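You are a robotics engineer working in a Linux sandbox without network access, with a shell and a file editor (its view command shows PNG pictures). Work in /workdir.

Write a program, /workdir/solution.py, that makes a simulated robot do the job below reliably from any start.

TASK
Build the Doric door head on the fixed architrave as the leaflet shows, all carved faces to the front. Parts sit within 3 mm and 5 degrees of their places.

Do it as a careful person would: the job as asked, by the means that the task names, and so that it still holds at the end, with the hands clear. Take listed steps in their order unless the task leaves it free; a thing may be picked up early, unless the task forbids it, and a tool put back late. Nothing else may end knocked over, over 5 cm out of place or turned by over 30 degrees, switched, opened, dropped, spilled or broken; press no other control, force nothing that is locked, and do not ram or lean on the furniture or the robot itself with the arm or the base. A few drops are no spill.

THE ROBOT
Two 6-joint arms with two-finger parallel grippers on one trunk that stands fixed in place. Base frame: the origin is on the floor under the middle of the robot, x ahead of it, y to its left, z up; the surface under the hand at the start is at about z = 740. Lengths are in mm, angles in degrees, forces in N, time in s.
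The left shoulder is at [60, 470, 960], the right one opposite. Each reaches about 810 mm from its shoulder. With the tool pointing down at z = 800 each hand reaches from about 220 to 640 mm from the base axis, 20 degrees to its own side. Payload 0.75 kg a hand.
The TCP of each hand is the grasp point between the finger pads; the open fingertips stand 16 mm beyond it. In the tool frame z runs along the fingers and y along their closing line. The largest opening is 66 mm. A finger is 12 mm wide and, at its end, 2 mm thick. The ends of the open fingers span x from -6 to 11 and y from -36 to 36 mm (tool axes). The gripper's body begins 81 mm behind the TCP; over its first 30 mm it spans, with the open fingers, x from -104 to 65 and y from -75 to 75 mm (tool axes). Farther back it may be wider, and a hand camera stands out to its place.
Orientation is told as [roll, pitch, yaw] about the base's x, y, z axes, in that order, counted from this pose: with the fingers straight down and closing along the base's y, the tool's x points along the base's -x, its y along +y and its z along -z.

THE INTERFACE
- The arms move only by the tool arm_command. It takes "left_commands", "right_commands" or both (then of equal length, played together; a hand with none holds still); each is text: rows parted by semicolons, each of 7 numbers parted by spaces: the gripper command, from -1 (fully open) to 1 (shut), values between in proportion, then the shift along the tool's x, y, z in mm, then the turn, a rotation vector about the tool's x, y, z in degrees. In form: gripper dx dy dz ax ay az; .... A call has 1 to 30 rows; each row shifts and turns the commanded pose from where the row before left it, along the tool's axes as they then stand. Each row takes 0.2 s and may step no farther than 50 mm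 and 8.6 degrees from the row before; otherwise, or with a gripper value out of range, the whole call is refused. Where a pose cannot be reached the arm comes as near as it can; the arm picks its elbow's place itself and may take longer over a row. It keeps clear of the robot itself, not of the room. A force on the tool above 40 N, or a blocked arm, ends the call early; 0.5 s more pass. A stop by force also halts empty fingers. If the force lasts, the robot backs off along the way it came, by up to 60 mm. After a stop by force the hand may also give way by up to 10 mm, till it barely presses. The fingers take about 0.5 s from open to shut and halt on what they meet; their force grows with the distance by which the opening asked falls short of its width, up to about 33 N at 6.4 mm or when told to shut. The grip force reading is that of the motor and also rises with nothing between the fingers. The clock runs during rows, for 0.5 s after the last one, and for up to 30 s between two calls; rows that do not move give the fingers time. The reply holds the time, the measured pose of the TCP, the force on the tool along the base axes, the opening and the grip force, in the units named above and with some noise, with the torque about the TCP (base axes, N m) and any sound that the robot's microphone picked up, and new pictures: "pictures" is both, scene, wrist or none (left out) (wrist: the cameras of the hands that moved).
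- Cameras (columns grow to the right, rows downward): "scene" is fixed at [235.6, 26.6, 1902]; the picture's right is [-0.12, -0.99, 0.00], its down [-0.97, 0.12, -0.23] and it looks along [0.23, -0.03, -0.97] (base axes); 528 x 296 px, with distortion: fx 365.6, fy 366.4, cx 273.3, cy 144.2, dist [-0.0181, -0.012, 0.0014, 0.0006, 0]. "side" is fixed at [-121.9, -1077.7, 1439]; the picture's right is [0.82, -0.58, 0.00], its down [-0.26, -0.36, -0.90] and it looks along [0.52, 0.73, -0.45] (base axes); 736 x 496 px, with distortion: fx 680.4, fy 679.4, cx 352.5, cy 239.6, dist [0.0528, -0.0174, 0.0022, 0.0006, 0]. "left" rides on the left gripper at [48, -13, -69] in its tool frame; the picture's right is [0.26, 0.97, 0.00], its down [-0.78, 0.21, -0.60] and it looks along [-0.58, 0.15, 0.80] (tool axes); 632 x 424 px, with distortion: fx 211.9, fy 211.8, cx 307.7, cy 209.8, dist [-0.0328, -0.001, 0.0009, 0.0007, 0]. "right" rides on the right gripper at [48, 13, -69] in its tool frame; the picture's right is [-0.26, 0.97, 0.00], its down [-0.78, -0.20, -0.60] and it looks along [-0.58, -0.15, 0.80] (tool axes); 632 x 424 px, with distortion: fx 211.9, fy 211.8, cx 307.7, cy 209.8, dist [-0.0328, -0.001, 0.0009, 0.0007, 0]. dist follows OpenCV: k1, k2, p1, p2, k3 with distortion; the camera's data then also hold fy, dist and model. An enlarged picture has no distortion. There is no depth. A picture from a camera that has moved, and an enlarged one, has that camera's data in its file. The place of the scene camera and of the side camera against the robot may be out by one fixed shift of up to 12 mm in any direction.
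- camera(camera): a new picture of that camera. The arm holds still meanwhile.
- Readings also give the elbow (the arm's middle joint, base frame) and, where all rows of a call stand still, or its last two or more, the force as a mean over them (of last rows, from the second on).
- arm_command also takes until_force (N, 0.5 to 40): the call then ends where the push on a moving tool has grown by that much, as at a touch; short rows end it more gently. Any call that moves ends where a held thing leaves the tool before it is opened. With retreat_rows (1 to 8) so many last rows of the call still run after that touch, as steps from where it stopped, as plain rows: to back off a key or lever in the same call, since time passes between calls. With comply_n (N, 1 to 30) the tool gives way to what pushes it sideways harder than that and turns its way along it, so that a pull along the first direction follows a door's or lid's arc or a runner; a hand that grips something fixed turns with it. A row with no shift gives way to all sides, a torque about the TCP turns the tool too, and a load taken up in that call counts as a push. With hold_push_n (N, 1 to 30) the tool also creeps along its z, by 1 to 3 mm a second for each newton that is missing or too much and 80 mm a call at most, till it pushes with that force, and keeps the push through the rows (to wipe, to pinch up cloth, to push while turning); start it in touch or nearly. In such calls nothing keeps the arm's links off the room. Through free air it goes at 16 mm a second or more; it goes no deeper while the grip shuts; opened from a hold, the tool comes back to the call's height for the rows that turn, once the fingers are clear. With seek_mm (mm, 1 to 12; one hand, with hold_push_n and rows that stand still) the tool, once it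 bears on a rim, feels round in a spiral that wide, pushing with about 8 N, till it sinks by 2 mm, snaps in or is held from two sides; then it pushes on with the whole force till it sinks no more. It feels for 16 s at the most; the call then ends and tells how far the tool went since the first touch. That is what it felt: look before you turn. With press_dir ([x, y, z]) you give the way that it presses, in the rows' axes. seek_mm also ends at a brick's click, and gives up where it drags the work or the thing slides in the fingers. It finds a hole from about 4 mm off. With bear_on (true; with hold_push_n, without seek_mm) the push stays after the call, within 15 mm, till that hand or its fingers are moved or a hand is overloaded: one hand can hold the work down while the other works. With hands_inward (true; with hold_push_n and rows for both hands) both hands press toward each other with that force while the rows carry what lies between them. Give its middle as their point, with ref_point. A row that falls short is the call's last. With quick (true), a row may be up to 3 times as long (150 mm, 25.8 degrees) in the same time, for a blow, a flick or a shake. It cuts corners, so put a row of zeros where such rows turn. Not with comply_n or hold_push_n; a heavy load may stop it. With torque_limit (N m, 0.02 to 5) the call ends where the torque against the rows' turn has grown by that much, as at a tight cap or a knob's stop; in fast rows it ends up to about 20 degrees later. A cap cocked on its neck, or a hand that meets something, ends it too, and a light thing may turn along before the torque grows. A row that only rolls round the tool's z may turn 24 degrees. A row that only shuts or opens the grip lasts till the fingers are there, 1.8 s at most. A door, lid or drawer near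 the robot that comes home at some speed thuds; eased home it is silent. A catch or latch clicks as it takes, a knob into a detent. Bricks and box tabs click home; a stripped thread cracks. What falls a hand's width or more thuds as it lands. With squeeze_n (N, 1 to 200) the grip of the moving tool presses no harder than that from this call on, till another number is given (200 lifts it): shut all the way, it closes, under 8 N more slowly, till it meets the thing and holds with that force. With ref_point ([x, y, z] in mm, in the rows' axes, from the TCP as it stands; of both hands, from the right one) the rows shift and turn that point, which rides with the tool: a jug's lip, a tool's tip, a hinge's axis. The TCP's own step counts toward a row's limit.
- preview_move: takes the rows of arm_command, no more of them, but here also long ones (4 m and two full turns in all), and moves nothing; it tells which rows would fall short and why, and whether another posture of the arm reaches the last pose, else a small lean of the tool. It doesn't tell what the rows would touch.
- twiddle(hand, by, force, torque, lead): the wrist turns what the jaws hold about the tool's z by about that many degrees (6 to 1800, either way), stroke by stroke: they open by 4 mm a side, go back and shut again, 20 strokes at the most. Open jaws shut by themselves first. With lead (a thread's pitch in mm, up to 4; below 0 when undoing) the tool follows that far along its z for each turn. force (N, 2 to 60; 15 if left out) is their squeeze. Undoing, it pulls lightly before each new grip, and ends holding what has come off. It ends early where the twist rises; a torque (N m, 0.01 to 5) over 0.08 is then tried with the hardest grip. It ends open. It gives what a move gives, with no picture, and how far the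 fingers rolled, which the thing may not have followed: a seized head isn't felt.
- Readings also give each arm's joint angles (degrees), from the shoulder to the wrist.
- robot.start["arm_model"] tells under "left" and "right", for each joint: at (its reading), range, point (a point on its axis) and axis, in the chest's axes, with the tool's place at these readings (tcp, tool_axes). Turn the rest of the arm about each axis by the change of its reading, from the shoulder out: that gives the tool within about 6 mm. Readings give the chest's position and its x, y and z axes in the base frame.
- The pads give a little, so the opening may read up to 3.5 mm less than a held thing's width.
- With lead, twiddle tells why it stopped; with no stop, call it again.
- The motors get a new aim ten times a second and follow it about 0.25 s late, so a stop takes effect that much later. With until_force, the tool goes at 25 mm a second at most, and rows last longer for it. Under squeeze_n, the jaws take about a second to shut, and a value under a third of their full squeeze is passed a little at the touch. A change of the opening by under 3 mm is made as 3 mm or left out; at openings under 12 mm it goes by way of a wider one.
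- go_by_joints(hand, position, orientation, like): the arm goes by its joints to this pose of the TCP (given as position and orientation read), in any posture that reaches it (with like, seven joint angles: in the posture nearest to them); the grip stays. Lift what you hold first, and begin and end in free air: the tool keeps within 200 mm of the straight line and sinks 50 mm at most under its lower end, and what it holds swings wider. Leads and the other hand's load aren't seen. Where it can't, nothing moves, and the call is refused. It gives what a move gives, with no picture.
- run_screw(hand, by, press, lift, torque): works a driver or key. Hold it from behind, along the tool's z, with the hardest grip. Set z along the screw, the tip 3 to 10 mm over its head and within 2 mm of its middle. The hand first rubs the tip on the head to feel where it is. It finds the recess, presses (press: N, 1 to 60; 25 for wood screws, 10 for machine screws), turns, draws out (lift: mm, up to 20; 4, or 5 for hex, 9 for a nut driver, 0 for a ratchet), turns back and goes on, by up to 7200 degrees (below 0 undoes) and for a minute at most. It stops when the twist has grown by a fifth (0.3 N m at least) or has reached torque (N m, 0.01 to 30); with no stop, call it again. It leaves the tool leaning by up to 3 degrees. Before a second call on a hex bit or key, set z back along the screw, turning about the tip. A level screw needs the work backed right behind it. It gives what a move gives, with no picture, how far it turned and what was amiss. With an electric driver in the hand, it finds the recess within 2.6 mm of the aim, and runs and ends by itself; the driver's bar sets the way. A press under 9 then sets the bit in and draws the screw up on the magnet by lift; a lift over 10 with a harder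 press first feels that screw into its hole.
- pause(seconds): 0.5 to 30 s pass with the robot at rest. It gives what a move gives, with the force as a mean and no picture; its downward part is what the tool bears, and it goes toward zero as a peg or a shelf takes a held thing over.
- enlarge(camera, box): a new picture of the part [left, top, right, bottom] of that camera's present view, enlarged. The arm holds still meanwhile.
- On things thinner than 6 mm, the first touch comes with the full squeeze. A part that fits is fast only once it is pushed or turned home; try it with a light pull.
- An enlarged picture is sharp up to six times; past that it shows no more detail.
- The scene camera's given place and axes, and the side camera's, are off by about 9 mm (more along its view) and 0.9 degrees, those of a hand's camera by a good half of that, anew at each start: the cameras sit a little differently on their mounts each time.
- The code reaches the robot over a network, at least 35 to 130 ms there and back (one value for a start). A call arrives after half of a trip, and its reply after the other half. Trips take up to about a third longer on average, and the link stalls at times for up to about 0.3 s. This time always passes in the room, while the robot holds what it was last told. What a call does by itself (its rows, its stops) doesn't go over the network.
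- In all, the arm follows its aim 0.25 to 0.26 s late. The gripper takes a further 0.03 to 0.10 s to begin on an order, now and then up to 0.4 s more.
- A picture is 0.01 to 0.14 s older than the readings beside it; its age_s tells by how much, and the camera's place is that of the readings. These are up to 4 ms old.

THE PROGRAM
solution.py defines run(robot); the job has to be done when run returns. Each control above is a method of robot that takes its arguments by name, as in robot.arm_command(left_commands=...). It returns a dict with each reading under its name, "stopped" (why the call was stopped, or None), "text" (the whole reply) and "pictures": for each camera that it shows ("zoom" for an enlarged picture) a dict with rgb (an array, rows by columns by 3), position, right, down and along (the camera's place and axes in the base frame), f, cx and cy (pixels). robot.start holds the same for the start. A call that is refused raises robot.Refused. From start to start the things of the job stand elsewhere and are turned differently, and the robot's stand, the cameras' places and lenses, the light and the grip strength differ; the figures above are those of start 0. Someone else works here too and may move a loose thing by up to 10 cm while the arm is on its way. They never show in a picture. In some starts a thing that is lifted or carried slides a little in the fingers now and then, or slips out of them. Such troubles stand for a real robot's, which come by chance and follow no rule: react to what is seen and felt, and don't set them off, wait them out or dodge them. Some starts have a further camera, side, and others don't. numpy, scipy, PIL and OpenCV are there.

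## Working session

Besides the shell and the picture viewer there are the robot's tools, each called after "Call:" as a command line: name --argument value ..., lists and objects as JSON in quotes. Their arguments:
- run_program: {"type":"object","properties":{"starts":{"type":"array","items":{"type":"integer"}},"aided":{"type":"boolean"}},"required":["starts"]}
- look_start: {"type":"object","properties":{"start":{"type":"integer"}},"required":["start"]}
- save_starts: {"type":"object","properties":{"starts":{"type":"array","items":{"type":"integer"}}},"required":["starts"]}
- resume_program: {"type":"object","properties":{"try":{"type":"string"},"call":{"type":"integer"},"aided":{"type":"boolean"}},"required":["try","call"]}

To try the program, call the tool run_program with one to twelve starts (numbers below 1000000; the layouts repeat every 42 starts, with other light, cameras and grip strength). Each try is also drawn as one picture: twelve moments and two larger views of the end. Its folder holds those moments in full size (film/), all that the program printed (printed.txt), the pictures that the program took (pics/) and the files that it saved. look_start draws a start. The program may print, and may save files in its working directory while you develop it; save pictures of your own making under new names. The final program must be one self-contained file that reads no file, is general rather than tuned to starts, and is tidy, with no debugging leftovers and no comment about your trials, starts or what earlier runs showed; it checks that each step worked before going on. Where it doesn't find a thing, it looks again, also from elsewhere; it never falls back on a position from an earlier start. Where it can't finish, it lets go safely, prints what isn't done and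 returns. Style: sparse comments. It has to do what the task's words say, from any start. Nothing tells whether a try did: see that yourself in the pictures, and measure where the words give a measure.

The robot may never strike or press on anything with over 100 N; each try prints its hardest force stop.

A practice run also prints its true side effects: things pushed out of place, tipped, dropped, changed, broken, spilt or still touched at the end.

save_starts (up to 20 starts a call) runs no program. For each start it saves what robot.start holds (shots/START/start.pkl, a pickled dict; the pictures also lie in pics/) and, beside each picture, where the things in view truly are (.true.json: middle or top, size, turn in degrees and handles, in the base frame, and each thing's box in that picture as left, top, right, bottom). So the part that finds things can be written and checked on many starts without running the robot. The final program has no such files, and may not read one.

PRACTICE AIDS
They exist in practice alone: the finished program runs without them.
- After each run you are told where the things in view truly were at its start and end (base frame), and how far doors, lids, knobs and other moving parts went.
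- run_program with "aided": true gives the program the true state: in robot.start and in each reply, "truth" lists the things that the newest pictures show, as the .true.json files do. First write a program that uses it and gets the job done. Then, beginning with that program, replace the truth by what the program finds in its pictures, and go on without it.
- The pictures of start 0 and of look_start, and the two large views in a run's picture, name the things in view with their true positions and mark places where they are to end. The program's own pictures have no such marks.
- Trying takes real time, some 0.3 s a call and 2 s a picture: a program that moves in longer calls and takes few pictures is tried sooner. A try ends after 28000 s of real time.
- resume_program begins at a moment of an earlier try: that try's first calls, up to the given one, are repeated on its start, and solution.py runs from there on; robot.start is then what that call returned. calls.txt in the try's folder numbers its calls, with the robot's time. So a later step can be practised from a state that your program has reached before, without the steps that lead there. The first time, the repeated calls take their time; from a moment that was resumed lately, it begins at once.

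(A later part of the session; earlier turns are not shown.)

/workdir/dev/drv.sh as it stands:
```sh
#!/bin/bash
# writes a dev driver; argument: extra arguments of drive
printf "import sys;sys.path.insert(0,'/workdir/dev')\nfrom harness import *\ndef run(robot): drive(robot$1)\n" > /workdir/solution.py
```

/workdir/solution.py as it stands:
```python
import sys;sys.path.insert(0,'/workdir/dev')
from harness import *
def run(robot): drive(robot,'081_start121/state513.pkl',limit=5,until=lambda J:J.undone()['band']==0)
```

```bash
cd /workdir; grep -E "STAND|PICK|SETBACK|PLAN|PUT|DONE|SHOVE|ANYHOW|DRAG|Trace|Error|INSERT" runs/083_start121/log.txt | cut -c1-220
```

```text
STAND UP 2.3 72 10.15 [ 356.3 -289.4  777.2] [-0.5 -0.9  0. ]
PICK band [442.9 -54.9 757.9] [('r', np.int64(278), np.float64(42.0), array([0., 0., 7.]), array([ 0. ,  0.2, -1. ]))]
STAND UP 0.52 36 4.5 [ 351.5 -286.6  752.3] [-0.5 -0.9  0. ]
PICK band [ 356.9 -289.3  760.9] [('r', np.int64(118), np.float64(36.0), array([ 0., 10., 18.]), array([ 0., -0., -1.]))]
PLAN band [inf 8.7] [1. 1.]
PICK dentil [256.3  45.8 751.4] [('l', np.int64(17), np.float64(28.0), array([  0., -13.,  15.]), array([-0.3, -0.1, -0.9]))]
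PUT dentil [402.    3.5 740. ] [  0.   0. -30.]
PLAN band [inf 8.7] [1. 1.]
PICK dentil [301.6 -43.1 751.3] [('r', np.int64(25), np.float64(28.0), array([  0., -13.,  15.]), array([ 0.,  0., -1.]))]
PUT dentil [352.  -46.5 740. ] [  0.   0. -30.]
PLAN band [inf 8.7] [1. 1.]
PICK dentil [241.3 164.4 751.5] [('l', np.int64(30), np.float64(28.0), array([  0., -13.,  15.]), array([-0.2, -0.2, -1. ]))]
PUT dentil [396.5 223.  740. ] [  0.   0. 120.]
PLAN band [inf 8.6] [1. 1.]
PICK dentil [309.9  77.2 751.5] [('l', np.int64(25), np.float64(28.0), array([  0., -13.,  15.]), array([ 0.,  0., -1.]))]
PUT dentil [353.5  48.  740. ] [   0.    0. -120.]
PLAN band [inf 8.6] [1. 1.]
PICK band [ 357.1 -289.7  762.6] [('r', np.int64(175), np.float64(42.0), array([ 0.,  0., 26.]), array([ 0., -0., -1.]))]
PUT band [285.   33.6 740. ] [  0.    0.  -90.2]
PLAN band [2.5 2.2] [1. 1.]
PICK band [284.5  33.8 762.7] [('l', np.int64(12), np.float64(42.0), array([-184.8,    0. ,   26. ]), array([ 0. , -0.5, -0.9])), ('r', np.int64(183), np.float64(42.0), array([184.8,   0. ,  26. ]), array([ 0. ,  0.3, -0
SETBACK 693 in row 7 (left hand): the held thing left the tool; the commanded pose is now the measured one
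PUT band [300.   33.6 740. ] [  0.    0.  -90.2]
PLAN band [4.4 3.3] [1.5 1.3]
PICK band [299.9  34.1 762.7] [('l', np.int64(4), np.float64(42.0), array([-184.8,    0. ,   26. ]), array([-0. , -0.8, -0.6])), ('r', np.int64(191), np.float64(42.0), array([184.8,   0. ,  26. ]), array([ 0. ,  0.6, -0.
INSERT band 0 0
DONE stopped
```

View /workdir/runs/083_start121/film.png

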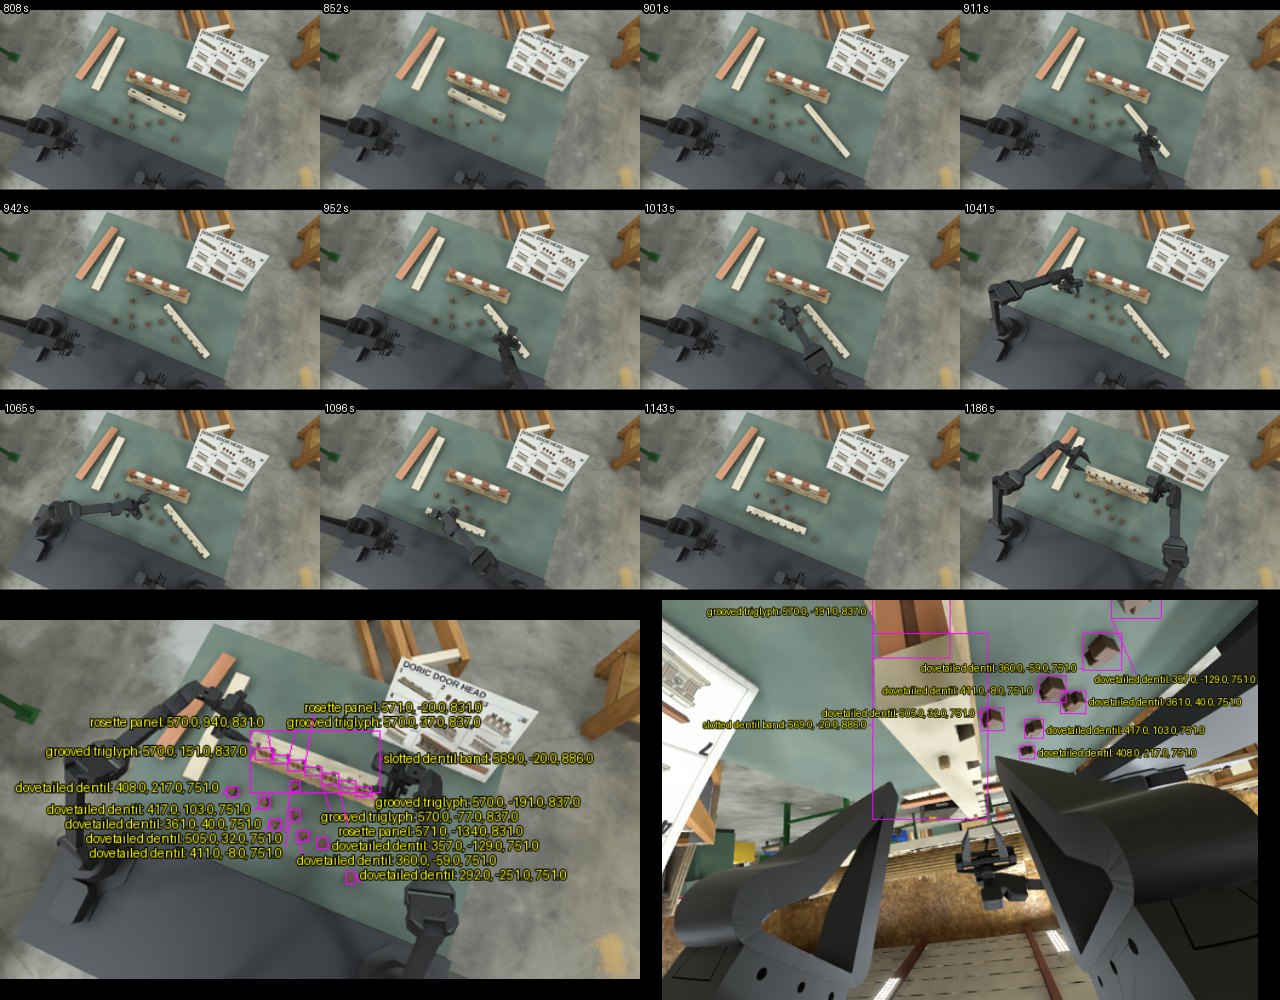

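```bash
cd /workdir; rm -rf v/src_083; cp -r src v/src_083; bash dev/drv.sh ",'081_start118/state485.pkl',limit=7,before=one_hand_drops((0.3,1)),until=lambda J:J.undone()['band']==0"; grep -nE "SAVED 485" -A12 runs/081_start118/log.txt | cut -c1-200
```

```text
679:SAVED 485 t 800.2 real 479.54 cpu 88.51
680-PLAN band [5.3 4.7] [2.1 2. ]
681-PICK band [393.8 -59.2 762.4] [('l', np.int64(0), np.float64(42.0), array([-184.8,    0. ,   26. ]), array([-0. , -0.9, -0.5])), ('r', np.int64(181), np.float64(42.0), array([184.8,   0. ,  26. ])
682-  look l blur 0.96 score 0.46 482 [-0.2 -0.1  0.   0.   0.  -0. ] []
683-   # 488
684-  refit band 0.61 196 [-1.   0.8  0.   0.2  0.1  0.1]
685-  look r blur 0.91 score 0.43 419 [-0.1  0.  -0.  -0.   0.   0.1] []
686-   # 490
687-  refit band 0.66 249 [ 0.6 -0.8  0.4 -0.1 -0.   0.1]
688-   settle l [ 0.6  1.3  0.4 -0.1 -0.2  0.4] 0.74
689-   settle r [-1.  -0.2 -1.1 -0.   0.3  0. ] 0.67
690-  gaps [41.6, 41.6]
691-  look l blur 0.69 score 0.46 309 [-0.2  0.1  0.1  0.   0.  -0. ] []
```

Call:
resume_program --try "081_start118" --call 485

```text
start 118: the program ran to its end; ended at 1161 s after 221 calls; force stops 0; side effects: none; picture: runs/084_start118/film.png
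truly, at the start (base frame, mm): grooved triglyph middle [334.0, -245.0, 779.0], turned -62.0 degrees; grooved triglyph middle [330.0, -358.0, 779.0], turned -73.0 degrees; grooved triglyph middle [472.0, -293.0, 779.0], turned -65.0 degrees; grooved triglyph middle [457.0, -423.0, 779.0], turned -61.0 degrees; rosette panel middle [626.0, -313.0, 773.0], turned -95.0 degrees; rosette panel middle [612.0, -443.0, 773.0], turned -91.0 degrees; rosette panel middle [693.0, -397.0, 773.0], turned -103.0 degrees; slotted dentil band middle [570.0, 260.0, 762.0], turned 0.0 degrees; dovetailed dentil middle [483.0, 193.0, 751.0], turned -101.0 degrees; dovetailed dentil middle [510.0, 85.0, 751.0], turned -93.0 degrees; dovetailed dentil middle [498.0, 136.0, 751.0], turned -94.0 degrees; dovetailed dentil middle [495.0, 15.0, 751.0], turned -48.0 degrees; dovetailed dentil middle [436.0, -19.0, 751.0], turned -75.0 degrees; dovetailed dentil middle [505.0, -161.0, 751.0], turned -88.0 degrees; dovetailed dentil middle [428.0, -145.0, 751.0], turned -77.0 degrees; dovetailed dentil middle [551.0, -286.0, 751.0], turned -121.0 degrees
truly, at the end (base frame, mm): grooved triglyph middle [570.0, -191.0, 837.0], turned -90.0 degrees; grooved triglyph middle [570.0, 37.0, 837.0], turned -90.0 degrees; grooved triglyph middle [570.0, 151.0, 837.0], turned -90.0 degrees; grooved triglyph middle [570.0, -77.0, 837.0], turned -90.0 degrees; rosette panel middle [570.0, -135.0, 831.0], turned -90.0 degrees; rosette panel middle [571.0, -20.0, 831.0], turned -90.0 degrees; rosette panel middle [570.0, 95.0, 831.0], turned -90.0 degrees; slotted dentil band middle [569.0, -20.0, 886.0], turned -90.0 degrees; dovetailed dentil middle [468.0, 193.0, 754.0], turned -75.0 degrees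; dovetailed dentil middle [510.0, 85.0, 751.0], turned -93.0 degrees; dovetailed dentil middle [498.0, 136.0, 751.0], turned -94.0 degrees; dovetailed dentil middle [495.0, 15.0, 751.0], turned -48.0 degrees; dovetailed dentil middle [458.0, -11.0, 751.0], turned -51.0 degrees; dovetailed dentil middle [505.0, -161.0, 751.0], turned -88.0 degrees; dovetailed dentil middle [394.0, -104.0, 751.0], turned -79.0 degrees; dovetailed dentil middle [551.0, -286.0, 751.0], turned -121.0 degrees
Setback: test drop
Setback: a dentil is missing
Setback: the band is not where it was
```

```bash
cd /workdir; grep -E "STAND|PICK|SETBACK|PLAN|PUT|DONE|SHOVE|ANYHOW|DRAG|Trace|Error|INSERT|DROPPED" runs/084_start118/log.txt | cut -c1-200
```

```text
PLAN band [2.1 2. ] [1. 1.]
PICK band [393.8 -59.2 762.4] [('l', np.int64(12), np.float64(42.0), array([-184.8,    0. ,   26. ]), array([-0. , -0.5, -0.9])), ('r', np.int64(185), np.float64(42.0), array([184.8,   0. ,  26. ]), a
DROPPED band [435.1 -48.9 907.6] 6 21 right
SETBACK 498 test drop
PUT band [390.   22.2 740. ] [  0.   0. -91.]
SETBACK 555 a dentil is missing
PLAN band [3.8 3.4] [1.5 1.4]
PICK band [392.9  24.6 762.8] [('l', np.int64(4), np.float64(42.0), array([-184.8,    0. ,   26. ]), array([-0. , -0.8, -0.6])), ('r', np.int64(193), np.float64(42.0), array([184.8,   0. ,  26. ]), ar
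SETBACK 576 the band is not where it was
STAND UP 0.54 360 5.26 [318.9  40.  777.2] [-0. -1.  0.]
PICK band [395.3   9.1 762.6] [('l', np.int64(298), np.float64(42.0), array([0., 0., 7.]), array([ 0. , -0.3, -0.9]))]
STAND UP 0.52 132 5.61 [366.8 160.  752.3] [-0. -1.  0.]
PICK band [328.7  53.7 761.1] [('l', np.int64(90), np.float64(36.0), array([  0., -10.,  18.]), array([ 0. ,  0.3, -1. ]))]
PLAN band [4.5 4.7] [2.5 2. ]
PICK band [362.3 159.2 762.4] [('l', np.int64(16), np.float64(42.0), array([-184.8,    0. ,   26. ]), array([ 0. , -0.3, -0.9])), ('r', np.int64(181), np.float64(42.0), array([184.8,   0. ,  26. ]), a
INSERT band 0 0
DONE stopped
```

View /workdir/runs/084_start118/film.png

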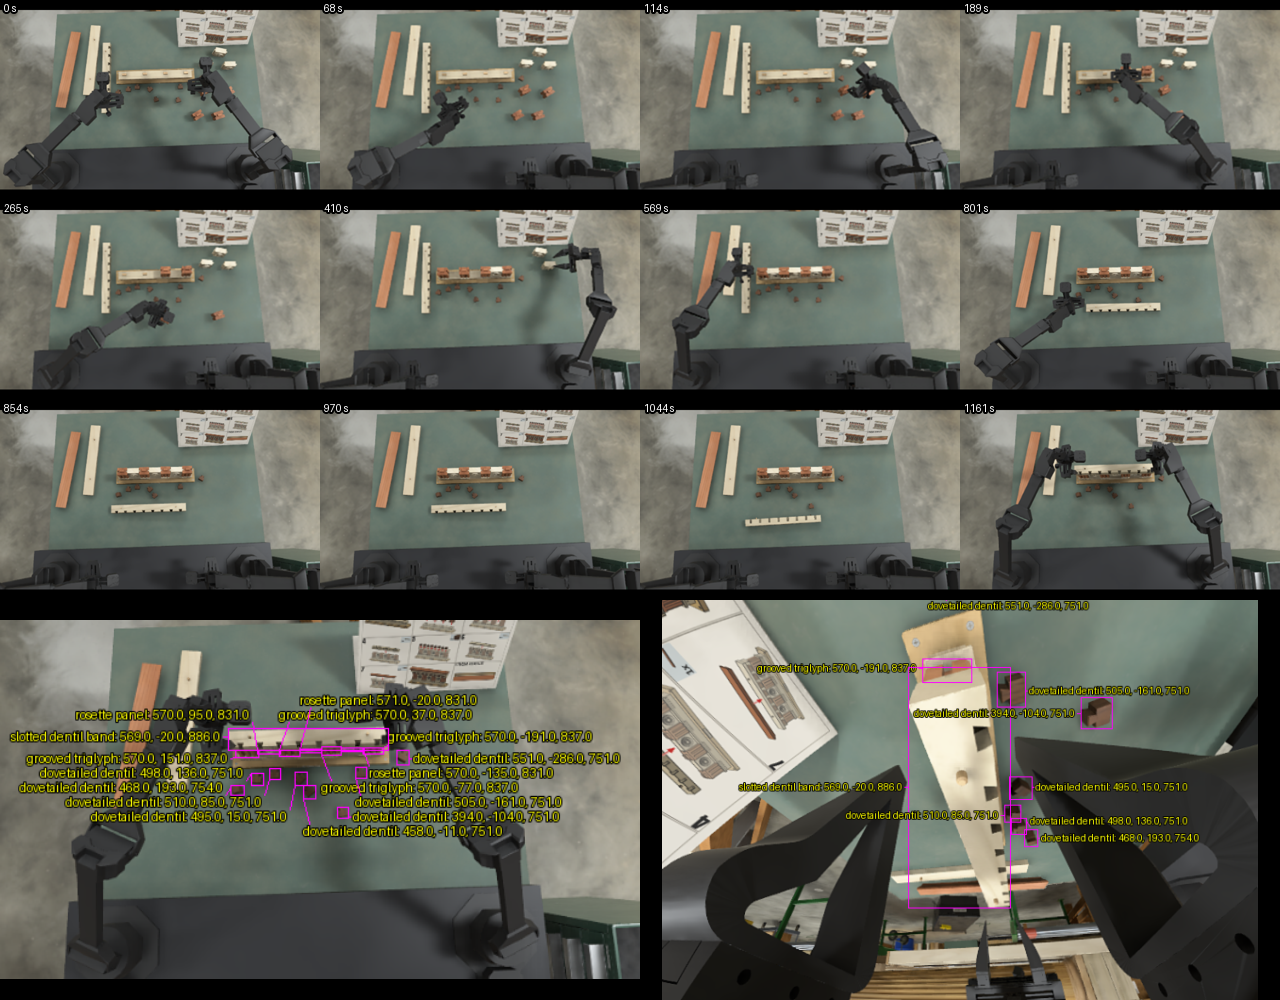

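```bash
cd /workdir; awk '/SETBACK 555/,/STAND UP 0.52/' runs/084_start118/log.txt | cut -c1-260; ls runs/084_start118 | head -60; sed -n 1,295p src/world.py
```

```text
SETBACK 555 a dentil is missing
  stays triglyph 3 0.49 188.0
  stays triglyph 2 0.49 166.0
  stays triglyph 1 0.5 164.0
  stays panel 0 0.64 82.0
  stays panel 1 0.58 92.0
  stays panel 2 0.63 96.0
  stays triglyph 0 0.53 184.0
  still corona 0.73 0.08 0.13
  still band 0.62 0.02 0.06
  still crown 0.42 0.1 0.12
  still dentil 0.39 0.35 0.78
  still dentil 0.36 0.2 0.14
  still dentil 0.3 0.2 0.14
  still dentil 0.28 0.19 0.45
  still dentil 0.26 0.27 1.0
  still dentil 0.3 0.77 0.25
  still dentil 0.39 0.48 0.16
SAVED 571 t 966.6 real 89.56 cpu 11.55
PLAN band [3.8 3.4] [1.5 1.4]
PICK band [392.9  24.6 762.8] [('l', np.int64(4), np.float64(42.0), array([-184.8,    0. ,   26. ]), array([-0. , -0.8, -0.6])), ('r', np.int64(193), np.float64(42.0), array([184.8,   0. ,  26. ]), array([ 0. ,  0.7, -0.7]))]
  look l blur 0.96 score 0.43 417 [-0.3 -0.1 -0.2  0.   0.  -0.1] []
   # 89
  refit band 0.37 212 [ 3.5 -1.2  0.2  0.  -0.1  1.2]
  look r blur 0.91 score 0.46 346 [-0.1 -0.1  0.1 -0.  -0.   0. ] []
   # 91
  refit band 0.12 214 [ 3.1  0.2  0.1 -0.  -0.   0.7]
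SETBACK 576 the band is not where it was
  stays triglyph 3 0.48 188.0
  stays triglyph 2 0.47 166.0
  stays triglyph 1 0.49 164.0
  stays panel 0 0.63 76.0
  stays panel 1 0.6 92.0
  stays panel 2 0.63 96.0
  stays triglyph 0 0.52 184.0
  still corona 0.73 0.12 0.13
  still crown 0.42 0.1 0.12
  still dentil 0.38 0.35 0.61
  still dentil 0.35 0.21 0.02
  still dentil 0.28 0.34 0.09
  still dentil 0.3 0.28 0.46
  still dentil 0.29 0.28 0.89
  still dentil 0.33 0.73 0.47
  still dentil 0.38 0.51 0.26
  found band 0.64 [391.7  22.2 762.5] [ 126.  -128.5    0. ]
SAVED 595 t 997.0 real 106.57 cpu 15.28
  look l blur 1.04 score 0.43 693 [ 0.1  0.2 -0.5  0.   0.  -0. ] []
   # 112
  refit band 0.44 363 [  3.6 -13.1   0.1  -0.2   0.1   2. ]
SAVED 597 t 1007.0 real 110.16 cpu 15.51
STAND UP 0.54 360 5.26 [318.9  40.  777.2] [-0. -1.  0.]
PICK band [395.3   9.1 762.6] [('l', np.int64(298), np.float64(42.0), array([0., 0., 7.]), array([ 0. , -0.3, -0.9]))]
  look l blur 0.99 score 0.5 322 [ 0.1  0.   0.3 -0.1  0.   0.1] []
   # 115
  refit band 0.42 138 [-2.6  0.3 -0.   0.  -0.  -1.2]
   settle l [ 1.4 -1.3  2.  -0.2 -0.4  0. ] 0.95
  gaps [42.1]
  look l blur 0.63 score 0.53 221 [-0.  0.  0. -0.  0.  0.] []
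   # 119
  refit band 0.16 95 [-0.9  0.7  1.5 -0.2 -0.3 -1.2]
  refit band 0.57 99 [ 0.3 -0.5  6.6 -4.1 -0.5 -0.2]
  stays triglyph 3 0.48 188.0
  stays triglyph 2 0.49 166.0
  stays triglyph 1 0.48 164.0
  stays panel 0 0.62 76.0
  stays panel 1 0.59 92.0
  stays panel 2 0.61 96.0
  stays triglyph 0 0.51 184.0
  still corona 0.73 0.11 0.13
  still crown 0.42 0.09 0.12
  still dentil 0.36 0.22 0.36
  still dentil 0.37 0.19 0.21
  still dentil 0.3 0.3 0.14
  still dentil 0.3 0.19 0.48
  still dentil 0.28 0.29 1.06
  still dentil 0.3 0.83 0.48
  still dentil 0.4 0.45 0.28
  found band 0.53 [328.8  54.2 761. ] [-69.6  68.9 -68.8]
  found dentil 0.33 [ 400.8 -103.   751.5] [-115.6 -138.    -0. ]
SAVED 625 t 1044.3 real 134.11 cpu 26.03
  look l blur 1.0 score 0.4 607 [-0.1  0.1 -0.4  0.   0.1  0. ] []
   # 142
  refit band 0.62 548 [-0.1 -0.5  0.  -0.  -0.5  0. ]
SAVED 627 t 1054.7 real 137.99 cpu 26.26
  look r blur 0.97 score 0.56 876 [-0.1 -0.2 -0.4 -0.   0.  -0. ] []
   # 146
  refit dentil 0.46 77 [ 0.3 -0.3 -0.  -0.  -0.  -0.7]
  refit dentil 0.55 396 [ 0.3  0.2 -0.3 -0.1 -0.   0.3]
SAVED 631 t 1065.2 real 143.32 cpu 26.69
STAND UP 0.52 132 5.61 [366.8 160.  752.3] [-0. -1.  0.]
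calls.pkl
calls.txt
film
film.png
log.txt
pics
printed.txt
seen.pkl
solution.py
state485.pkl
state526.pkl
state571.pkl
state595.pkl
state597.pkl
state625.pkl
state627.pkl
state631.pkl
state660.pkl
state662.pkl
state706.pkl
survey110.jpg
survey140.jpg
survey175.jpg
survey41.jpg
survey86.jpg
from planning import *
from scipy.spatial.transform import Rotation


# ---------------------------------------------------------------- what stands where

COUNTS = dict(triglyph=4, panel=3, band=1, dentil=8, corona=1, crown=1)
ENTRY = dict(triglyph=12.0, panel=FRIEZE_H, band=12.0, dentil=BAND_H - SLOT_Z, corona=9.0, crown=9.0)
STOPS = dict(panel=(0, 10, 20, 28, 36, 44), dentil=(0, 6))
AIM_Y = dict(triglyph=-0.4, panel=-0.4)
DROOP = pose(rx(3.7), (0, 0.5, 0))
HALF_TURN = pose(rz(180))
TURNS = np.array([rz(yaw) @ R for R in RESTS for yaw in range(0, 360, 12)] + list(Rotation.random(2000, 0).as_matrix()))
COVERS = dict(triglyph='band', panel='band', band='corona', dentil='corona', corona='crown')
SMALL, TWO_FACED = ('triglyph', 'panel', 'dentil'), ('triglyph', 'corona', 'crown')


class World(Arms):
    """The poses of all things, kept up to date from the scene camera and the hands' cameras."""

    def __init__(self, robot):
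        super().__init__(robot)
        self.fix, self.frame, self.bodies, self.sight, self.lost = np.eye(4), None, [], None, {}
        self.reseated, self.audited, self.searches = Counter(), set(), 0
        self.eye = vec(*robot.start['pictures']['scene']['position'])

    def parts(self, kind):
        return [b for b in self.bodies if b.kind == kind]

    def loose(self, *kinds):
        return [b for b in self.bodies if b.kind in kinds and b.seat is None]

    def seated(self, kind, index=0):
        return next((b for b in self.parts(kind) if b.seat == index), None)

    def remove(self, body):
        self.bodies.remove(body)
        self.lost[body.kind] = body.T

    def add(self, body):
        """Panels and dentils look the same upside down; they are taken to have turned as little as may be."""
        if body.kind in ('panel', 'dentil'):
            flipped = body.T @ pose(ry(180), (0, 0, body.shape.hi[2]))
            body.T = min(body.T, flipped, key=lambda T: apart(T, self.lost.get(body.kind, self.frame.T))[1])
        self.bodies.append(body)

    def free_seats(self, kind):
        return [i for i in range(COUNTS[kind]) if not self.seated(kind, i)]

    def seat_pose(self, kind, index=0, ideal=False):
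        def under(other, k=0):
            body = None if ideal else self.seated(other, k)
            return body.T if body else self.seat_pose(other, k, True)

        if kind == 'triglyph':
            return self.frame.T @ at(TENONS[index], 0, FRIEZE_Z)
        if kind == 'panel':
            a, b = (apply(inv(self.frame.T) @ under('triglyph', index + k), vec(x, 0, 0)) for k, x in ((0, 22), (1, -22)))
            return self.frame.T @ pose(rz((b - a)[1] / (b - a)[0] / RAD), np.r_[(a + b)[:2] / 2, FRIEZE_Z])
        if kind == 'band':
            return self.frame.T @ at(0, BAND_Y, FRIEZE_Z + FRIEZE_H)
        if kind == 'dentil':
            return under('band') @ at(SLOTS[index], -21.4, SLOT_Z)
        return under('band') @ at(0, CORONA_Y, BAND_H) if kind == 'corona' else under('corona') @ at(0, CROWN_Y, CORONA_H)

    def entered(self, body):
        """The free seat that a part has gone some way into, or None."""
        for index in self.free_seats(body.kind):
            off = apply(body.T, body.shape.corners) - apply(self.seat_pose(body.kind, index), body.shape.corners)
            if norm(off[:, :2]).max() < 6 and -6 < off[:, 2].mean() < 0.8 * ENTRY[body.kind]:
                return index
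        return None

    def rest(self, kind, index, ideal=False):
        """The pose of a seated part and its covariance; a dentil hangs forward in its slot."""
        T = self.seat_pose(kind, index, ideal)
        if kind == 'dentil':
            return T @ DROOP, spread((0.3, 0.3, 0.15), (0.3, 0.8, 0.4))
        return T, spread((0.3, 0.3, 0.15), (0.05, 0.2, 0.08) if kind in BOARDS else 0.3)

    def obstacles(self, arms, without=None):
        fixtures = [apply(self.both[0].base(), box(-200, 188, -700, 700, 0, 836))]
        for arm in self.both:
            (x, y, _), side = arm.chain.shoulder, arm.side
            fixtures.append(apply(arm.base(), box(x - 100, x + 100, y - 100, y + 100, 0, 1020)))
            if arm not in arms:
                fixtures.append(apply(arm.base(), box(x - 100, x + 85, 120 * side, y, 0, 1350)))
        return Obstacles([b for b in self.bodies if b is not without and all(b is not arm.held for arm in arms)], fixtures)

    def first_survey(self):
        pic = overhead(self.robot, self.fix)
        C = pic.given
        for again in (False, True):
            view = TopView(pic, C)
            found = [b for kind in TINTS for b in view.find(kind, COUNTS.get(kind, 1))]
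            parts = [b for b in found if b.kind != 'leaflet']
            if len(parts) < 5 or not any(b.kind == 'architrave' for b in parts):
                raise Setback('the architrave and its parts are not to be seen')
            priors = {b: (b.T, spread((80, 80, 0.2), (0.2, 0.2, 80))) for b in parts}
            fit = Fit([pic], C, (pic.given, spread((6, 6, 16), 0.7)), parts, priors, (), (6, 5, 4, 3, 2, 1.5, 1, 0.8)[4 * again:], 150)
            C = fit.C
            note('scene', offset(C, pic.given, C[:3, 3]), fit.score)  #D
        self.fix, self.bodies = C @ inv(pic.given) @ self.fix, found
        self.frame = self.parts('architrave')[0]
        for b in parts:
            b.T = laid(b.shape, rz(rotvec(fit.T[b][:3, :3])[2]), np.r_[apply(fit.T[b], b.shape.middle)[:2], TABLE_Z])
        for b in parts:
            self.tell_front(b, pic, C)
        keep('survey', pic, C, found)  #D

    def survey(self):
        """Finds the parts anew that are no longer where they were."""
        pic = overhead(self.robot, self.fix)
        view = TopView(pic, pic.given)
        for b in [b for b in self.bodies if b.seat is not None and not self.seated(COVERS.get(b.kind))]:
            fit = Fit([pic], pic.given, None, [b], {b: (b.T, spread(1, 0.3))}, self.surroundings(b), (2, 1.2, 0.8), 200)
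            note('  stays', b.kind, b.seat, fit.score, fit.count[b])  #D
            b.doubtful = fit.count[b] > 25 and fit.score < 0.33
            if b.doubtful and fit.score < 0.15:
                self.remove(b)
        for b in self.bodies:
            if b.perched or b.kind not in COUNTS:
                view.claim(b)
        for b in [b for kind in TINTS if kind in COUNTS for b in self.parts(kind) if not b.perched]:
            score, now = view.refine(b, view.tint(b.kind))
            mm, deg = apart(b.T, now.T)
            note('  still', b.kind, score, mm, deg)  #D
            if score > (0.4 if b.kind in ('band', 'corona') else 0.25) and mm < 6 and deg < 10:
                b.T = now.T if mm > 1.5 or deg > 2 else b.T
                view.claim(b)
            else:
                self.remove(b)
        for kind in TINTS:
            for b in view.find(kind, COUNTS.get(kind, 1) - len(self.parts(kind)), kind in COUNTS):
                self.add(b)
                b.doubtful = kind in COUNTS
                self.tell_front(b, pic, pic.given)
        keep('survey', pic, pic.given, self.bodies)  #D

    def tell_front(self, body, pic, C):
        """The crown's front shows by its outline, the corona's by its pins and a triglyph's by its grooves."""
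        def suits(T):
            if body.kind == 'crown':
                view = TopView(pic, C)
                return view.slide(body.moved(T), view.tint('crown'), 4)[0]
            P = lattice((-122, -120, -118, 118, 120, 122), (-6, -4, -2), [CORONA_H + 5])
            red, _, blue = sample(pic.tone, pic.project(apply(inv(C) @ T, P))[None])[0].T
            return np.log(red / blue).mean()

        if body.kind == 'triglyph':
            if body.T[:2, 1] @ body.T[:2, 3] < 0:
                body.T = body.T @ HALF_TURN
            body.facing = 4.0
            self.refit(body, [pic], C, [b for b in self.bodies if b is not body], spread((3, 3, 0.1), (0.1, 0.1, 3)))
        elif body.kind in TWO_FACED:
            lead = suits(body.T) - suits(body.T @ HALF_TURN)
            body.T, body.facing = body.T if lead > 0 else body.T @ HALF_TURN, 400 * abs(lead)
            note('   facing', body.kind, 400 * lead)  #D

    def all_in_place(self):
        """Whether the scene camera shows no bare table where a loose part should lie."""
        pic = Picture(self.robot.camera(camera='scene')['pictures']['scene'])
        C = self.fix @ pic.given
        redness = pic.redness(table_hue(pic, C))
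        for b in self.loose(*COUNTS):
            reach = max(b.shape.hi[0] - 40, 0)
            uv = pic.project(apply(inv(C) @ b.T, b.shape.middle + np.outer((-1.15, 0, 1.15), (reach, 0, 0))))
            if (sample(redness, uv[None])[0][pic.inside(uv)] < 0.06).any():
                note('MOVED', b.kind, b.middle, 100 * sample(redness, uv[None])[0])  #D
                return False
        return True

    def refit(self, body, pics, C, others, cov, guesses=(), sigmas=(3, 2, 1.3, 0.8)):
        """Fits one body anew, also turned round if its faces can be mistaken."""
        def fitted(T):
            guess = body.moved(T)
            return Fit(pics, C, None, [guess], {guess: (T, cov)}, others, sigmas)

        fit = max(map(fitted, [body.T, *guesses]), key=lambda f: f.support)
        if body.kind in TWO_FACED and body.facing < 30 and fit.score > 0.15:
            other = fitted(fit.bodies[0].T @ HALF_TURN)
            body.facing += fit.support - other.support
            note('   facing', body.kind, fit.support, other.support, body.facing)  #D
            if body.facing < 0:
                fit, body.facing = other, -body.facing
        note('  refit', body.kind, fit.score, int(sum(fit.count.values())), offset(fit.bodies[0].T, body.T, body.middle))  #D
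        if fit.score > 0.2:
            body.T = fit.bodies[0].T
        return fit

    def look(self, arm, focus=None, skip=None):
        """Corrects the arm's calibration by the things that its camera sees; `focus` points get an enlarged picture."""
        pics = [Picture(self.robot.camera(camera=arm.name)['pictures'][arm.name])]
        wide = pics[0]
        arm.q = arm.chain.joints(wide.given @ inv(arm.lens))
        C, doubt, _ = arm.expect(arm.q)
        if focus is not None:
            uv = np.clip(wide.project(apply(inv(C), focus)), 0, wide.size)
            size = np.round(wide.size * max(((np.ptp(uv, axis=0) + 30) / wide.size).max(), 0.3))
            corner = np.clip(np.round((uv.min(0) + uv.max(0) - size) / 2), 0, wide.size - size)
            if size[0] < 0.8 * wide.size[0]:
                pics.append(Picture(self.robot.enlarge(camera=arm.name, box=np.r_[corner, corner + size].astype(int).tolist())['pictures']['zoom']))
        if arm.held:
            arm.held.T = arm.tool() @ arm.hold
        marks = [b for b in self.bodies if b.kind != 'leaflet' and b is not skip and all(b is not a.held for a in self.both)]
        others = [b for b in self.bodies if b not in marks] + [f for a in self.both for f in fingers(a.tool(), a.gap)]
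        priors = {b: (b.T, spread((0.9, 0.9, 0.1), (0.2, 0.2, 1.0))) if b.seat is None else self.rest(b.kind, b.seat, True)
                  for b in marks if b is not self.frame}
        d = np.sqrt(np.diag(doubt))
        blur = wide.f[0] * np.hypot(d[:3].max() / 250, d[3:].max() * RAD)
        starts = [C]
        if blur > 2.5:
            starts += rough_poses(wide, C, marks, others, 2.2 * blur + 6, d[3:].max() * vec(-1.6, -0.8, 0, 0.8, 1.6), d[:3].max() * vec(-1.2, 0, 1.2))
        sigmas = (5, 4, 3, 2.2, 1.5, 1) if blur > 2.5 else (2.5, 1.6, 1.0, 0.8)
        fit = max((Fit([wide], start, (C, doubt), marks, priors, others, sigmas, 150) for start in starts), key=lambda f: f.support)
        if len(pics) > 1 or blur > 2.5:
            fit = Fit(pics, fit.C, (C, doubt), marks, priors, others, (2, 1.4, 1.0, 0.8), 300)
        good = fit.score > 0.25 and fit.support > 5
        note('  look', arm.name[0], 'blur', blur, 'score', fit.score, int(sum(fit.count.values())), offset(fit.C, C, C[:3, 3]),  #D
             [b.kind[0] + '%.0f' % (100 * fit.scores[b]) for b in marks if fit.count[b] > 30 and fit.scores[b] < 0.25])  #D
        if good:
            arm.learn(arm.q, fit.C, fit.cov[:6, :6])
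            for b in marks:
                if b.seat is not None and fit.count[b] > 100:
                    b.T = fit.T[b]
        self.sight = pics, arm.tool() @ arm.mount()
        keep('look', pics, self.sight[1], self.bodies, arm)  #D
        return good

    def surroundings(self, body):
        return [b for b in self.bodies if b is not body] + [f for a in self.both for f in fingers(a.tool(), a.gap)]

    def likeliest(self, body, guesses, cov, count=10):
        """Those of many rough poses that suit the last look best, each drawn to the edges there."""
        (pic, *_), C = self.sight
        others = [b for b in self.surroundings(body) if b.kind == 'finger' or b.shape.depth(apply(inv(b.T), body.middle)) < 60]

        def support(T):
            outline = Outline(pic, C, [body.moved(T)], others, 6.0, 100)
            if len(outline.who) < 10:
                return 0
            outline.search(12)
            outline.match(5)
            return (outline.fit - 0.25).sum()

        rough = [body.moved(T) for T in sorted(guesses, key=support)[-2 * count:]]
        fits = [Fit([pic], C, None, [b], {b: (b.T, cov)}, others, (6, 4, 3, 2), 100) for b in rough]
        return [fit.bodies[0].T for fit in sorted(fits, key=lambda f: f.support)[-3:]]

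    def inspect(self, body, cov, guesses=()):
        """Fits a body to the pictures of the last look."""
        others, (pics, C) = self.surroundings(body), self.sight
        fit = self.refit(body, pics[:1], C, others, cov, guesses)
        if len(pics) > 1 and fit.score > 0.2:
            fit = self.refit(body, pics, C, others, cov, (), (2, 1.4, 1.0, 0.8))
        keep('inspect', pics, C, [body], others)  #D
        return fit

    def locate(self, kind):
        """A small part of this kind that the last look shows where none is known, however it lies; or None."""
        (pic, *_), C = self.sight
        body, eye = Body(kind), C[:3, 3]
        view, obstacles = CloseView(pic, C, self.surroundings(body)), Obstacles(self.bodies)
        tint = view.tint(kind)
        for _, blob in list(view.blobs(tint, 0.15 * np.prod(np.sort(body.shape.hi - body.shape.lo)[:2])))[:3]:
            ray = C[:3, :3] @ pic.rays(blob)[0]
            if ray[2] < -0.25:
                seats = [self.rest(kind, i)[0] for i in self.free_seats(kind)]
                poses = [T for T in seats if norm(np.cross(body.moved(T).middle - eye, ray)) < 25]
                poses += obstacles.landings(body.shape, TURNS, eye + 90 * ray, ray)
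                tried = sorted((view.slide(body.moved(T), tint, body.shape.hi[2] * 0.7) for T in poses), key=lambda t: -t[0])
                body.T = tried[0][1].T
                guesses = self.likeliest(body, [b.T for _, b in tried[:250]], spread(5, 10), 20)
                score = self.inspect(body, spread(3, 5), guesses).score
                note('  locate', kind, blob, tried[0][0], score, body.middle, body.T[2, :3] * 10)  #D
                if score > 0.33 and view.slide(body, tint, 3)[0] > 0.27:
                    return body
        return None

    def miss(self, body, index, spot=(0, 0, 0)):
        """How far, against what is allowed, the last look shows a spot of a part from its seat; infinite if it isn't seen."""
        (seat, cov), last = self.rest(body.kind, index), body.T
        guesses = [raised(seat, h) for h in np.arange(3, ENTRY[body.kind] + 3, 4)] + [last, raised(last, -4)]
        body.T = seat
        snug = self.inspect(body, 2 * cov)
        snug_pose, body.T = body.T, seat
        free = self.inspect(body, spread(2, 2), guesses)
        note('  MISS', body.kind, index, snug.score, snug.support, offset(snug_pose, seat, apply(seat, vec(*spot))), free.score, free.support, offset(body.T, seat, apply(seat, vec(*spot))))  #D
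        if snug.score > 0.27 and (snug.support > 0.8 * free.support or body.T[2, 3] < seat[2, 3] + 0.5):
            body.T = snug_pose
        elif free.score < 0.25:
            body.T = last
            return np.inf
        e = offset(body.T, seat, apply(seat, vec(*spot)))
        return max(norm(e[:3]) / 2.3, norm(e[3:]) / 4)
```

```bash
cd /workdir; cat dev/spy.py; ls dev; cat dev/replay.py 2>/dev/null | head -50; sed -n 1,179p src/overhead.py
```

```text
import sys,pickle,time;sys.path.insert(0,'/workdir/src');sys.path.insert(0,'/workdir/dev')
import numpy as np
np.set_printoptions(suppress=True,precision=2,linewidth=200)
class Spy:
    "records every call and reply"
    def __init__(s,robot,name='calls.pkl'):
        s.r=robot;s.start=robot.start;s.Refused=robot.Refused;s.f=open(name,'wb');s.n=0;s.t=0;s.real=0;pickle.dump(('start',{},robot.start),s.f)
    def __getattr__(s,k):
        def call(**a):
            t=time.time();r=getattr(s.r,k)(**a);s.real+=time.time()-t;s.n+=1;s.t=r.get('t',s.t);s.last=r;pickle.dump((k,a,r),s.f);s.f.flush();return r
        return call
def load(path):
    f=open(path,'rb');out=[]
    while True:
        try: out.append(pickle.load(f))
        except (EOFError,pickle.UnpicklingError): return out
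class Replay:
    class Refused(Exception): pass
    def __init__(s,path): s.L=load(path);s.start=s.L[0][2];s.n=0;s.t=0;s.real=0
    def seek(s,k):
        while s.L[s.n+1][0]!=k: s.n+=1
    def __getattr__(s,k):
        def call(**a):
            s.n+=1;assert s.L[s.n][0]==k,(s.n,k,s.L[s.n][0]);return s.L[s.n][2]
        return call
__pycache__
b.sh
ba.py
ba0.pkl
ba1.pkl
ba2.pkl
brief.sh
build.py
bundle.py
calls.py
cast.py
colours.py
crop.py
crown.py
dentil.py
dentstat.py
diag.py
dims.py
draw.py
drv.sh
ends.py
endtruth.py
expo.py
fric.py
harness.py
holds.py
holdsim.py
holdsim2.py
holdsum.py
holdtest.py
joints.py
kin.py
loctest.py
logtail.py
mk_truth.py
offline.py
plansim.py
rehold.py
remiss.py
replay.py
rig.py
rows.py
seatedtop.py
seen.py
seg.sh
shovetest.py
show.py
slidetest.py
slips.py
small.py
spy.py
stats.py
sub.py
surveys.py
t1.py
t2.py
t3.py
t4.py
t5.py
t6.py
top.py
tops.py
truth_top.py
under.py
vis.py
import sys;sys.path.insert(0,'/workdir/dev')
from harness import *
import glob
def replay(d,call,verbose=False,cache={}):
    "job restored at the last state before a call, with a robot that replays"
    n=max(k for k in (int(p.split('state')[-1][:-4]) for p in glob.glob('/workdir/runs/%s/state*.pkl'%d)) if k<call)
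    if d not in cache: cache.clear();cache[d]=Replay('/workdir/runs/%s/calls.pkl'%d)
    r=cache[d];r.n=n
    if verbose: notes.LOG['f']=sys.stdout
    return restore('/workdir/runs/%s/state%d.pkl'%(d,n),r),r
from arms import *


# ---------------------------------------------------------------- the view from above

FAR_X, LEFT_Y, DEPTH = 1040, 700, 900


def table_hue(pic, C):
    uv = pic.project(apply(inv(C), lattice(range(240, 800, 20), range(-500, 500, 20), [TABLE_Z])))
    hues = sample(pic.hue, uv[None])[0][pic.inside(uv)]
    return np.median(hues[hues[:, 0] < np.percentile(hues[:, 0], 70)], 0)


def overhead(robot, fix):
    """Enlarged scene pictures, stitched into a view straight down with one pixel to the millimetre."""
    data = robot.camera(camera='scene')['pictures']['scene']
    wide = Picture(data)
    C = fix @ wide.given
    x, y, height = C[:3, 3] - TABLE_Z * UP
    axes = np.array([[0, -1, 0], [-1, 0, 0], [0, 0, -1.0]])
    K = np.array([[height, 0, LEFT_Y - y], [0, height, FAR_X - x], [0, 0, 1]])
    spots = lattice(range(200, 961, 20), range(-580, 581, 20), (TABLE_Z, TABLE_Z + 80))
    uv = wide.project(apply(inv(C), spots))
    uv = uv[wide.inside(uv, 0)]
    tile, first = wide.size / 4, uv.min(0)
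    views = [data]
    for cell in np.unique((uv - first) // (0.93 * tile), axis=0):
        corner = np.clip(first + 0.93 * tile * cell - 2, 0, wide.size - tile).astype(int)
        views.append(robot.enlarge(camera='scene', box=[*corner.tolist(), *(corner + tile).astype(int).tolist()])['pictures']['zoom'])

    def warped(v, image, flags=cv2.INTER_CUBIC, border=cv2.BORDER_REPLICATE):
        k = np.array([[v['f'], 0, v['cx']], [0, v.get('fy', v['f']), v['cy']], [0, 0, 1]])
        warp = K @ axes @ (fix @ camera_pose(v))[:3, :3] @ np.linalg.inv(k)
        return cv2.warpPerspective(image, warp, (2 * LEFT_Y, DEPTH), flags=flags, borderMode=border)

    table = table_hue(wide, C)
    under, ratio = warped(data, wide.rgb), warped(data, np.exp(cv2.dilate(wide.redness(table), np.ones((3, 3))) + table[0]))
    rgb = np.zeros_like(under)
    for v in views:
        covers = warped(v, v['rgb'][..., 0] | 1, cv2.INTER_NEAREST, cv2.BORDER_CONSTANT) > 0
        layer, below = warped(v, v['rgb'])[covers] + 6.0, under[covers] + 6.0
        cut = layer > GLARE + 6
        sound = ~cut.any(1) & (below.max(1) < GLARE)
        if sound.any():
            # each picture has its own exposure; channels that are cut off get the wide picture's colour
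            layer *= np.median(below[sound][::20] / layer[sound][::20], 0)
            least = np.c_[layer[:, 1] * ratio[covers], layer[:, 0] / ratio[covers], layer[:, 2]]
            rgb[covers] = np.clip(0.75 * np.maximum(layer, least * cut) - 6, 1, 255)
    return Picture(dict(rgb=rgb, f=height, cx=K[0, 2], cy=K[1, 2], position=C[:3, 3], right=axes[0], down=axes[1], along=axes[2]))


TINTS = dict(leaflet=(0.06, 0.9), architrave=(0.08, 0.36), corona=(0.08, 0.3), band=(0.08, 0.3), crown=(0.27, 0.9),
             triglyph=(0.28, 0.9), panel=(0.07, 0.29), dentil=(0.24, 0.62))
LYING = spread((15, 15, 0.2), (0.2, 0.2, 15))


def halved(image):
    return cv2.resize(image, None, fx=0.5, fy=0.5, interpolation=cv2.INTER_AREA)


def laid(shape, R, spot):
    """The pose of a part turned by R that rests with its middle over a spot."""
    p = spot - R @ shape.middle
    p[2] = spot[2] - (shape.corners @ R[2]).min()
    return pose(R, p)


class TopView:
    """Finds parts in the view from above by their tint and outline; it works at half size."""

    def __init__(self, pic, C):
        self.pic, self.C = pic, C
        self.red = halved(pic.red - np.median(pic.red[150:750, 200:1200]))
        green = ((np.abs(self.red) < 0.055) & (pic.rgb[::2, ::2, 1] > 0)).astype('u1')
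        _, labels, stats, _ = cv2.connectedComponentsWithStats(cv2.morphologyEx(green, cv2.MORPH_OPEN, np.ones((9, 9))))
        table = cv2.minAreaRect(hull2(np.argwhere(labels == 1 + stats[1:, 4].argmax())[:, ::-1]))
        self.spare = cv2.fillConvexPoly(np.zeros(green.shape, 'f4'), hull2(cv2.boxPoints(table)), 1)
        self.known = []

    def silhouette(self, body):
        uv = [(self.pic.project(apply(inv(self.C) @ body.T, piece)) - 0.5) / 2 for piece in body.shape.pieces]
        corner = np.floor(np.vstack(uv).min(0)).astype(int) - 3
        mask = np.zeros((np.ceil(np.vstack(uv).max(0)).astype(int) + 4 - corner)[::-1], 'u1')
        for points in uv:
            cv2.fillConvexPoly(mask, hull2(8 * (points - corner)), 1, shift=3)
        return mask, corner

    def claim(self, body):
        mask, corner = self.silhouette(body)
        self.spare *= 1 - cv2.warpAffine(cv2.dilate(mask, np.ones((3, 3))), np.c_[np.eye(2), corner], self.spare.shape[::-1])
        self.known.append(body)

    def tint(self, kind):
        lo, hi = TINTS[kind]
        tint = np.clip(np.minimum(self.red - lo, hi - self.red) / 0.03, -1, 1)
        if kind == 'leaflet':
            tint = cv2.morphologyEx(cv2.morphologyEx(tint, cv2.MORPH_CLOSE, np.ones((5, 5))), cv2.MORPH_OPEN, np.ones((49, 49)))
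        return tint * self.spare

    def slide(self, body, tint, reach):
        """The best place for a body within `reach` pixels, and how well its silhouette suits there."""
        mask, corner = self.silhouette(body)
        ring = cv2.dilate(mask, np.ones((5, 5))) - mask
        pattern, r = (mask / mask.sum() - 0.6 * (body.kind != 'leaflet') * ring / ring.sum()).astype('f4'), int(reach / 2)
        window = cv2.warpAffine(tint, np.c_[np.eye(2), r - corner], (mask.shape[1] + 2 * r, mask.shape[0] + 2 * r))
        _, score, _, (u, v) = cv2.minMaxLoc(cv2.matchTemplate(window, pattern, cv2.TM_CCORR))
        middle = body.middle
        spot = self.spot(self.pic.project(apply(inv(self.C), middle[None]))[0] + 2 * vec(u - r, v - r), middle[2])
        return score / 1.6, body.moved(at(*(spot - middle)) @ body.T)

    def spot(self, uv, z):
        ray = self.C[:3, :3] @ self.pic.rays(uv)[0]
        return self.C[:3, 3] + ray * (z - self.C[2, 3]) / ray[2]

    def blobs(self, tint, area):
        """The patches of a tint that cover more than so many pixels, each with a pixel deep inside it."""
        _, labels, stats, _ = cv2.connectedComponentsWithStats(cv2.morphologyEx((tint > 0).astype('u1'), cv2.MORPH_OPEN, np.ones((4, 4))))
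        for i in np.argsort(-stats[1:, 4]) + 1:
            if 4 * stats[i, 4] > area:
                depth = cv2.distanceTransform((labels == i).astype('u1'), cv2.DIST_L2, 3)
                core = np.argwhere(depth > 0.75 * depth.max())
                yield tuple(stats[i]), 2.0 * core[norm(core - core.mean(0)).argmin(), ::-1]

    def refine(self, body, tint):
        if body.kind == 'leaflet':
            return self.slide(body, tint, 6)
        fit = Fit([self.pic], self.C, None, [body], {body: (body.T, LYING)}, self.known, (4, 3, 2, 1.2, 0.8, 0.8), 200)
        body = body.moved(fit.T[body])
        return max(self.slide(body, tint, 3)[0], 0) * fit.score, body

    def explain(self, kind, blob, tint, rests):
        """The pose of that kind of part that suits a blob best."""
        shape = SHAPES[kind]
        spot, size = np.r_[self.spot(blob, TABLE_Z + shape.middle[2])[:2], TABLE_Z], norm(shape.hi - shape.lo)
        yaws = np.arange(-105, -74, 1.5) if kind in ('leaflet', 'architrave') else np.arange(0, 360, 2.5 if size > 200 else 12)
        tried = [self.slide(Body(kind, laid(shape, rz(yaw) @ R, spot)), tint, min(0.5 * size, 120)) for R in rests for yaw in yaws]
        tried.sort(key=lambda t: -t[0])
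        picked = []
        for score, body in tried:
            if score > max(0.2, tried[0][0] - 0.2) and all(max(apart(body.T, other.T)[1], norm(body.middle - other.middle)) > 28 for other in picked):
                picked.append(body)
        results = [self.refine(self.slide(body, tint, 10)[1], tint) for body in picked[:4 + 4 * len(rests)]]
        return max(((score * (1 if body.T[2, 2] > 0.9 else 0.9), body) for score, body in results), default=(0, None), key=lambda r: r[0])

    def find(self, kind, count, tumbled=False):
        """Up to `count` parts of a kind among what is not yet claimed."""
        sizes = np.sort(SHAPES[kind].hi - SHAPES[kind].lo)
        rests = RESTS[:1 if not tumbled else 4 if sizes[2] > 200 else 6]
        found, results = [], {}
        while len(found) < count:
            tint = self.tint(kind)
            blobs = self.blobs(tint, 0.3 * sizes[0] * sizes[2 if sizes[2] > 200 else 1])
            results = {key: results.get(key) or self.explain(kind, blob, tint, rests) for key, blob in blobs}
            score, body = max(results.values(), default=(0, None), key=lambda r: r[0])
            if score < 0.17:
                break
            note('  found', kind, score, body.middle, rotvec(body.T[:3, :3]))  #D
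            self.claim(body)
            found.append(body)
            results = {key: r for key, r in results.items() if r[1] is None or norm(r[1].middle - body.middle) > 2 * sizes[2]}
        return found


class CloseView(TopView):
    """The same for a hand's picture, in which a stray part may also be seen against the known ones."""

    def __init__(self, pic, C, known):
        self.pic, self.C = pic, C
        hue = halved(pic.hue)
        uv = 2.0 * np.argwhere(np.ones(hue.shape[:2]))[:, ::-1] + 0.5
        self.stuff = cast(known, C[:3, 3], pic.rays(uv) @ C[:3, :3].T)[1].reshape(hue.shape[:2])
        self.red = halved(pic.redness(np.median(np.vstack([hue[self.stuff == TABLE], (0, 0)]), 0)))

    def tint(self, kind):
        own, behind = REDNESS[SHAPES[kind].stuff[0]], REDNESS[self.stuff]
        self.spare = cv2.erode(((self.stuff < PAPER) & (np.abs(own - behind) > 0.15)).astype('f4'), np.ones((3, 3)))
        unlike = np.clip((np.abs(self.red - behind) - np.where(self.stuff == TABLE, 0, 0.14)) / 0.03, -1, 1)
        return np.minimum(super().tint(kind), unlike * self.spare).astype('f4')
```

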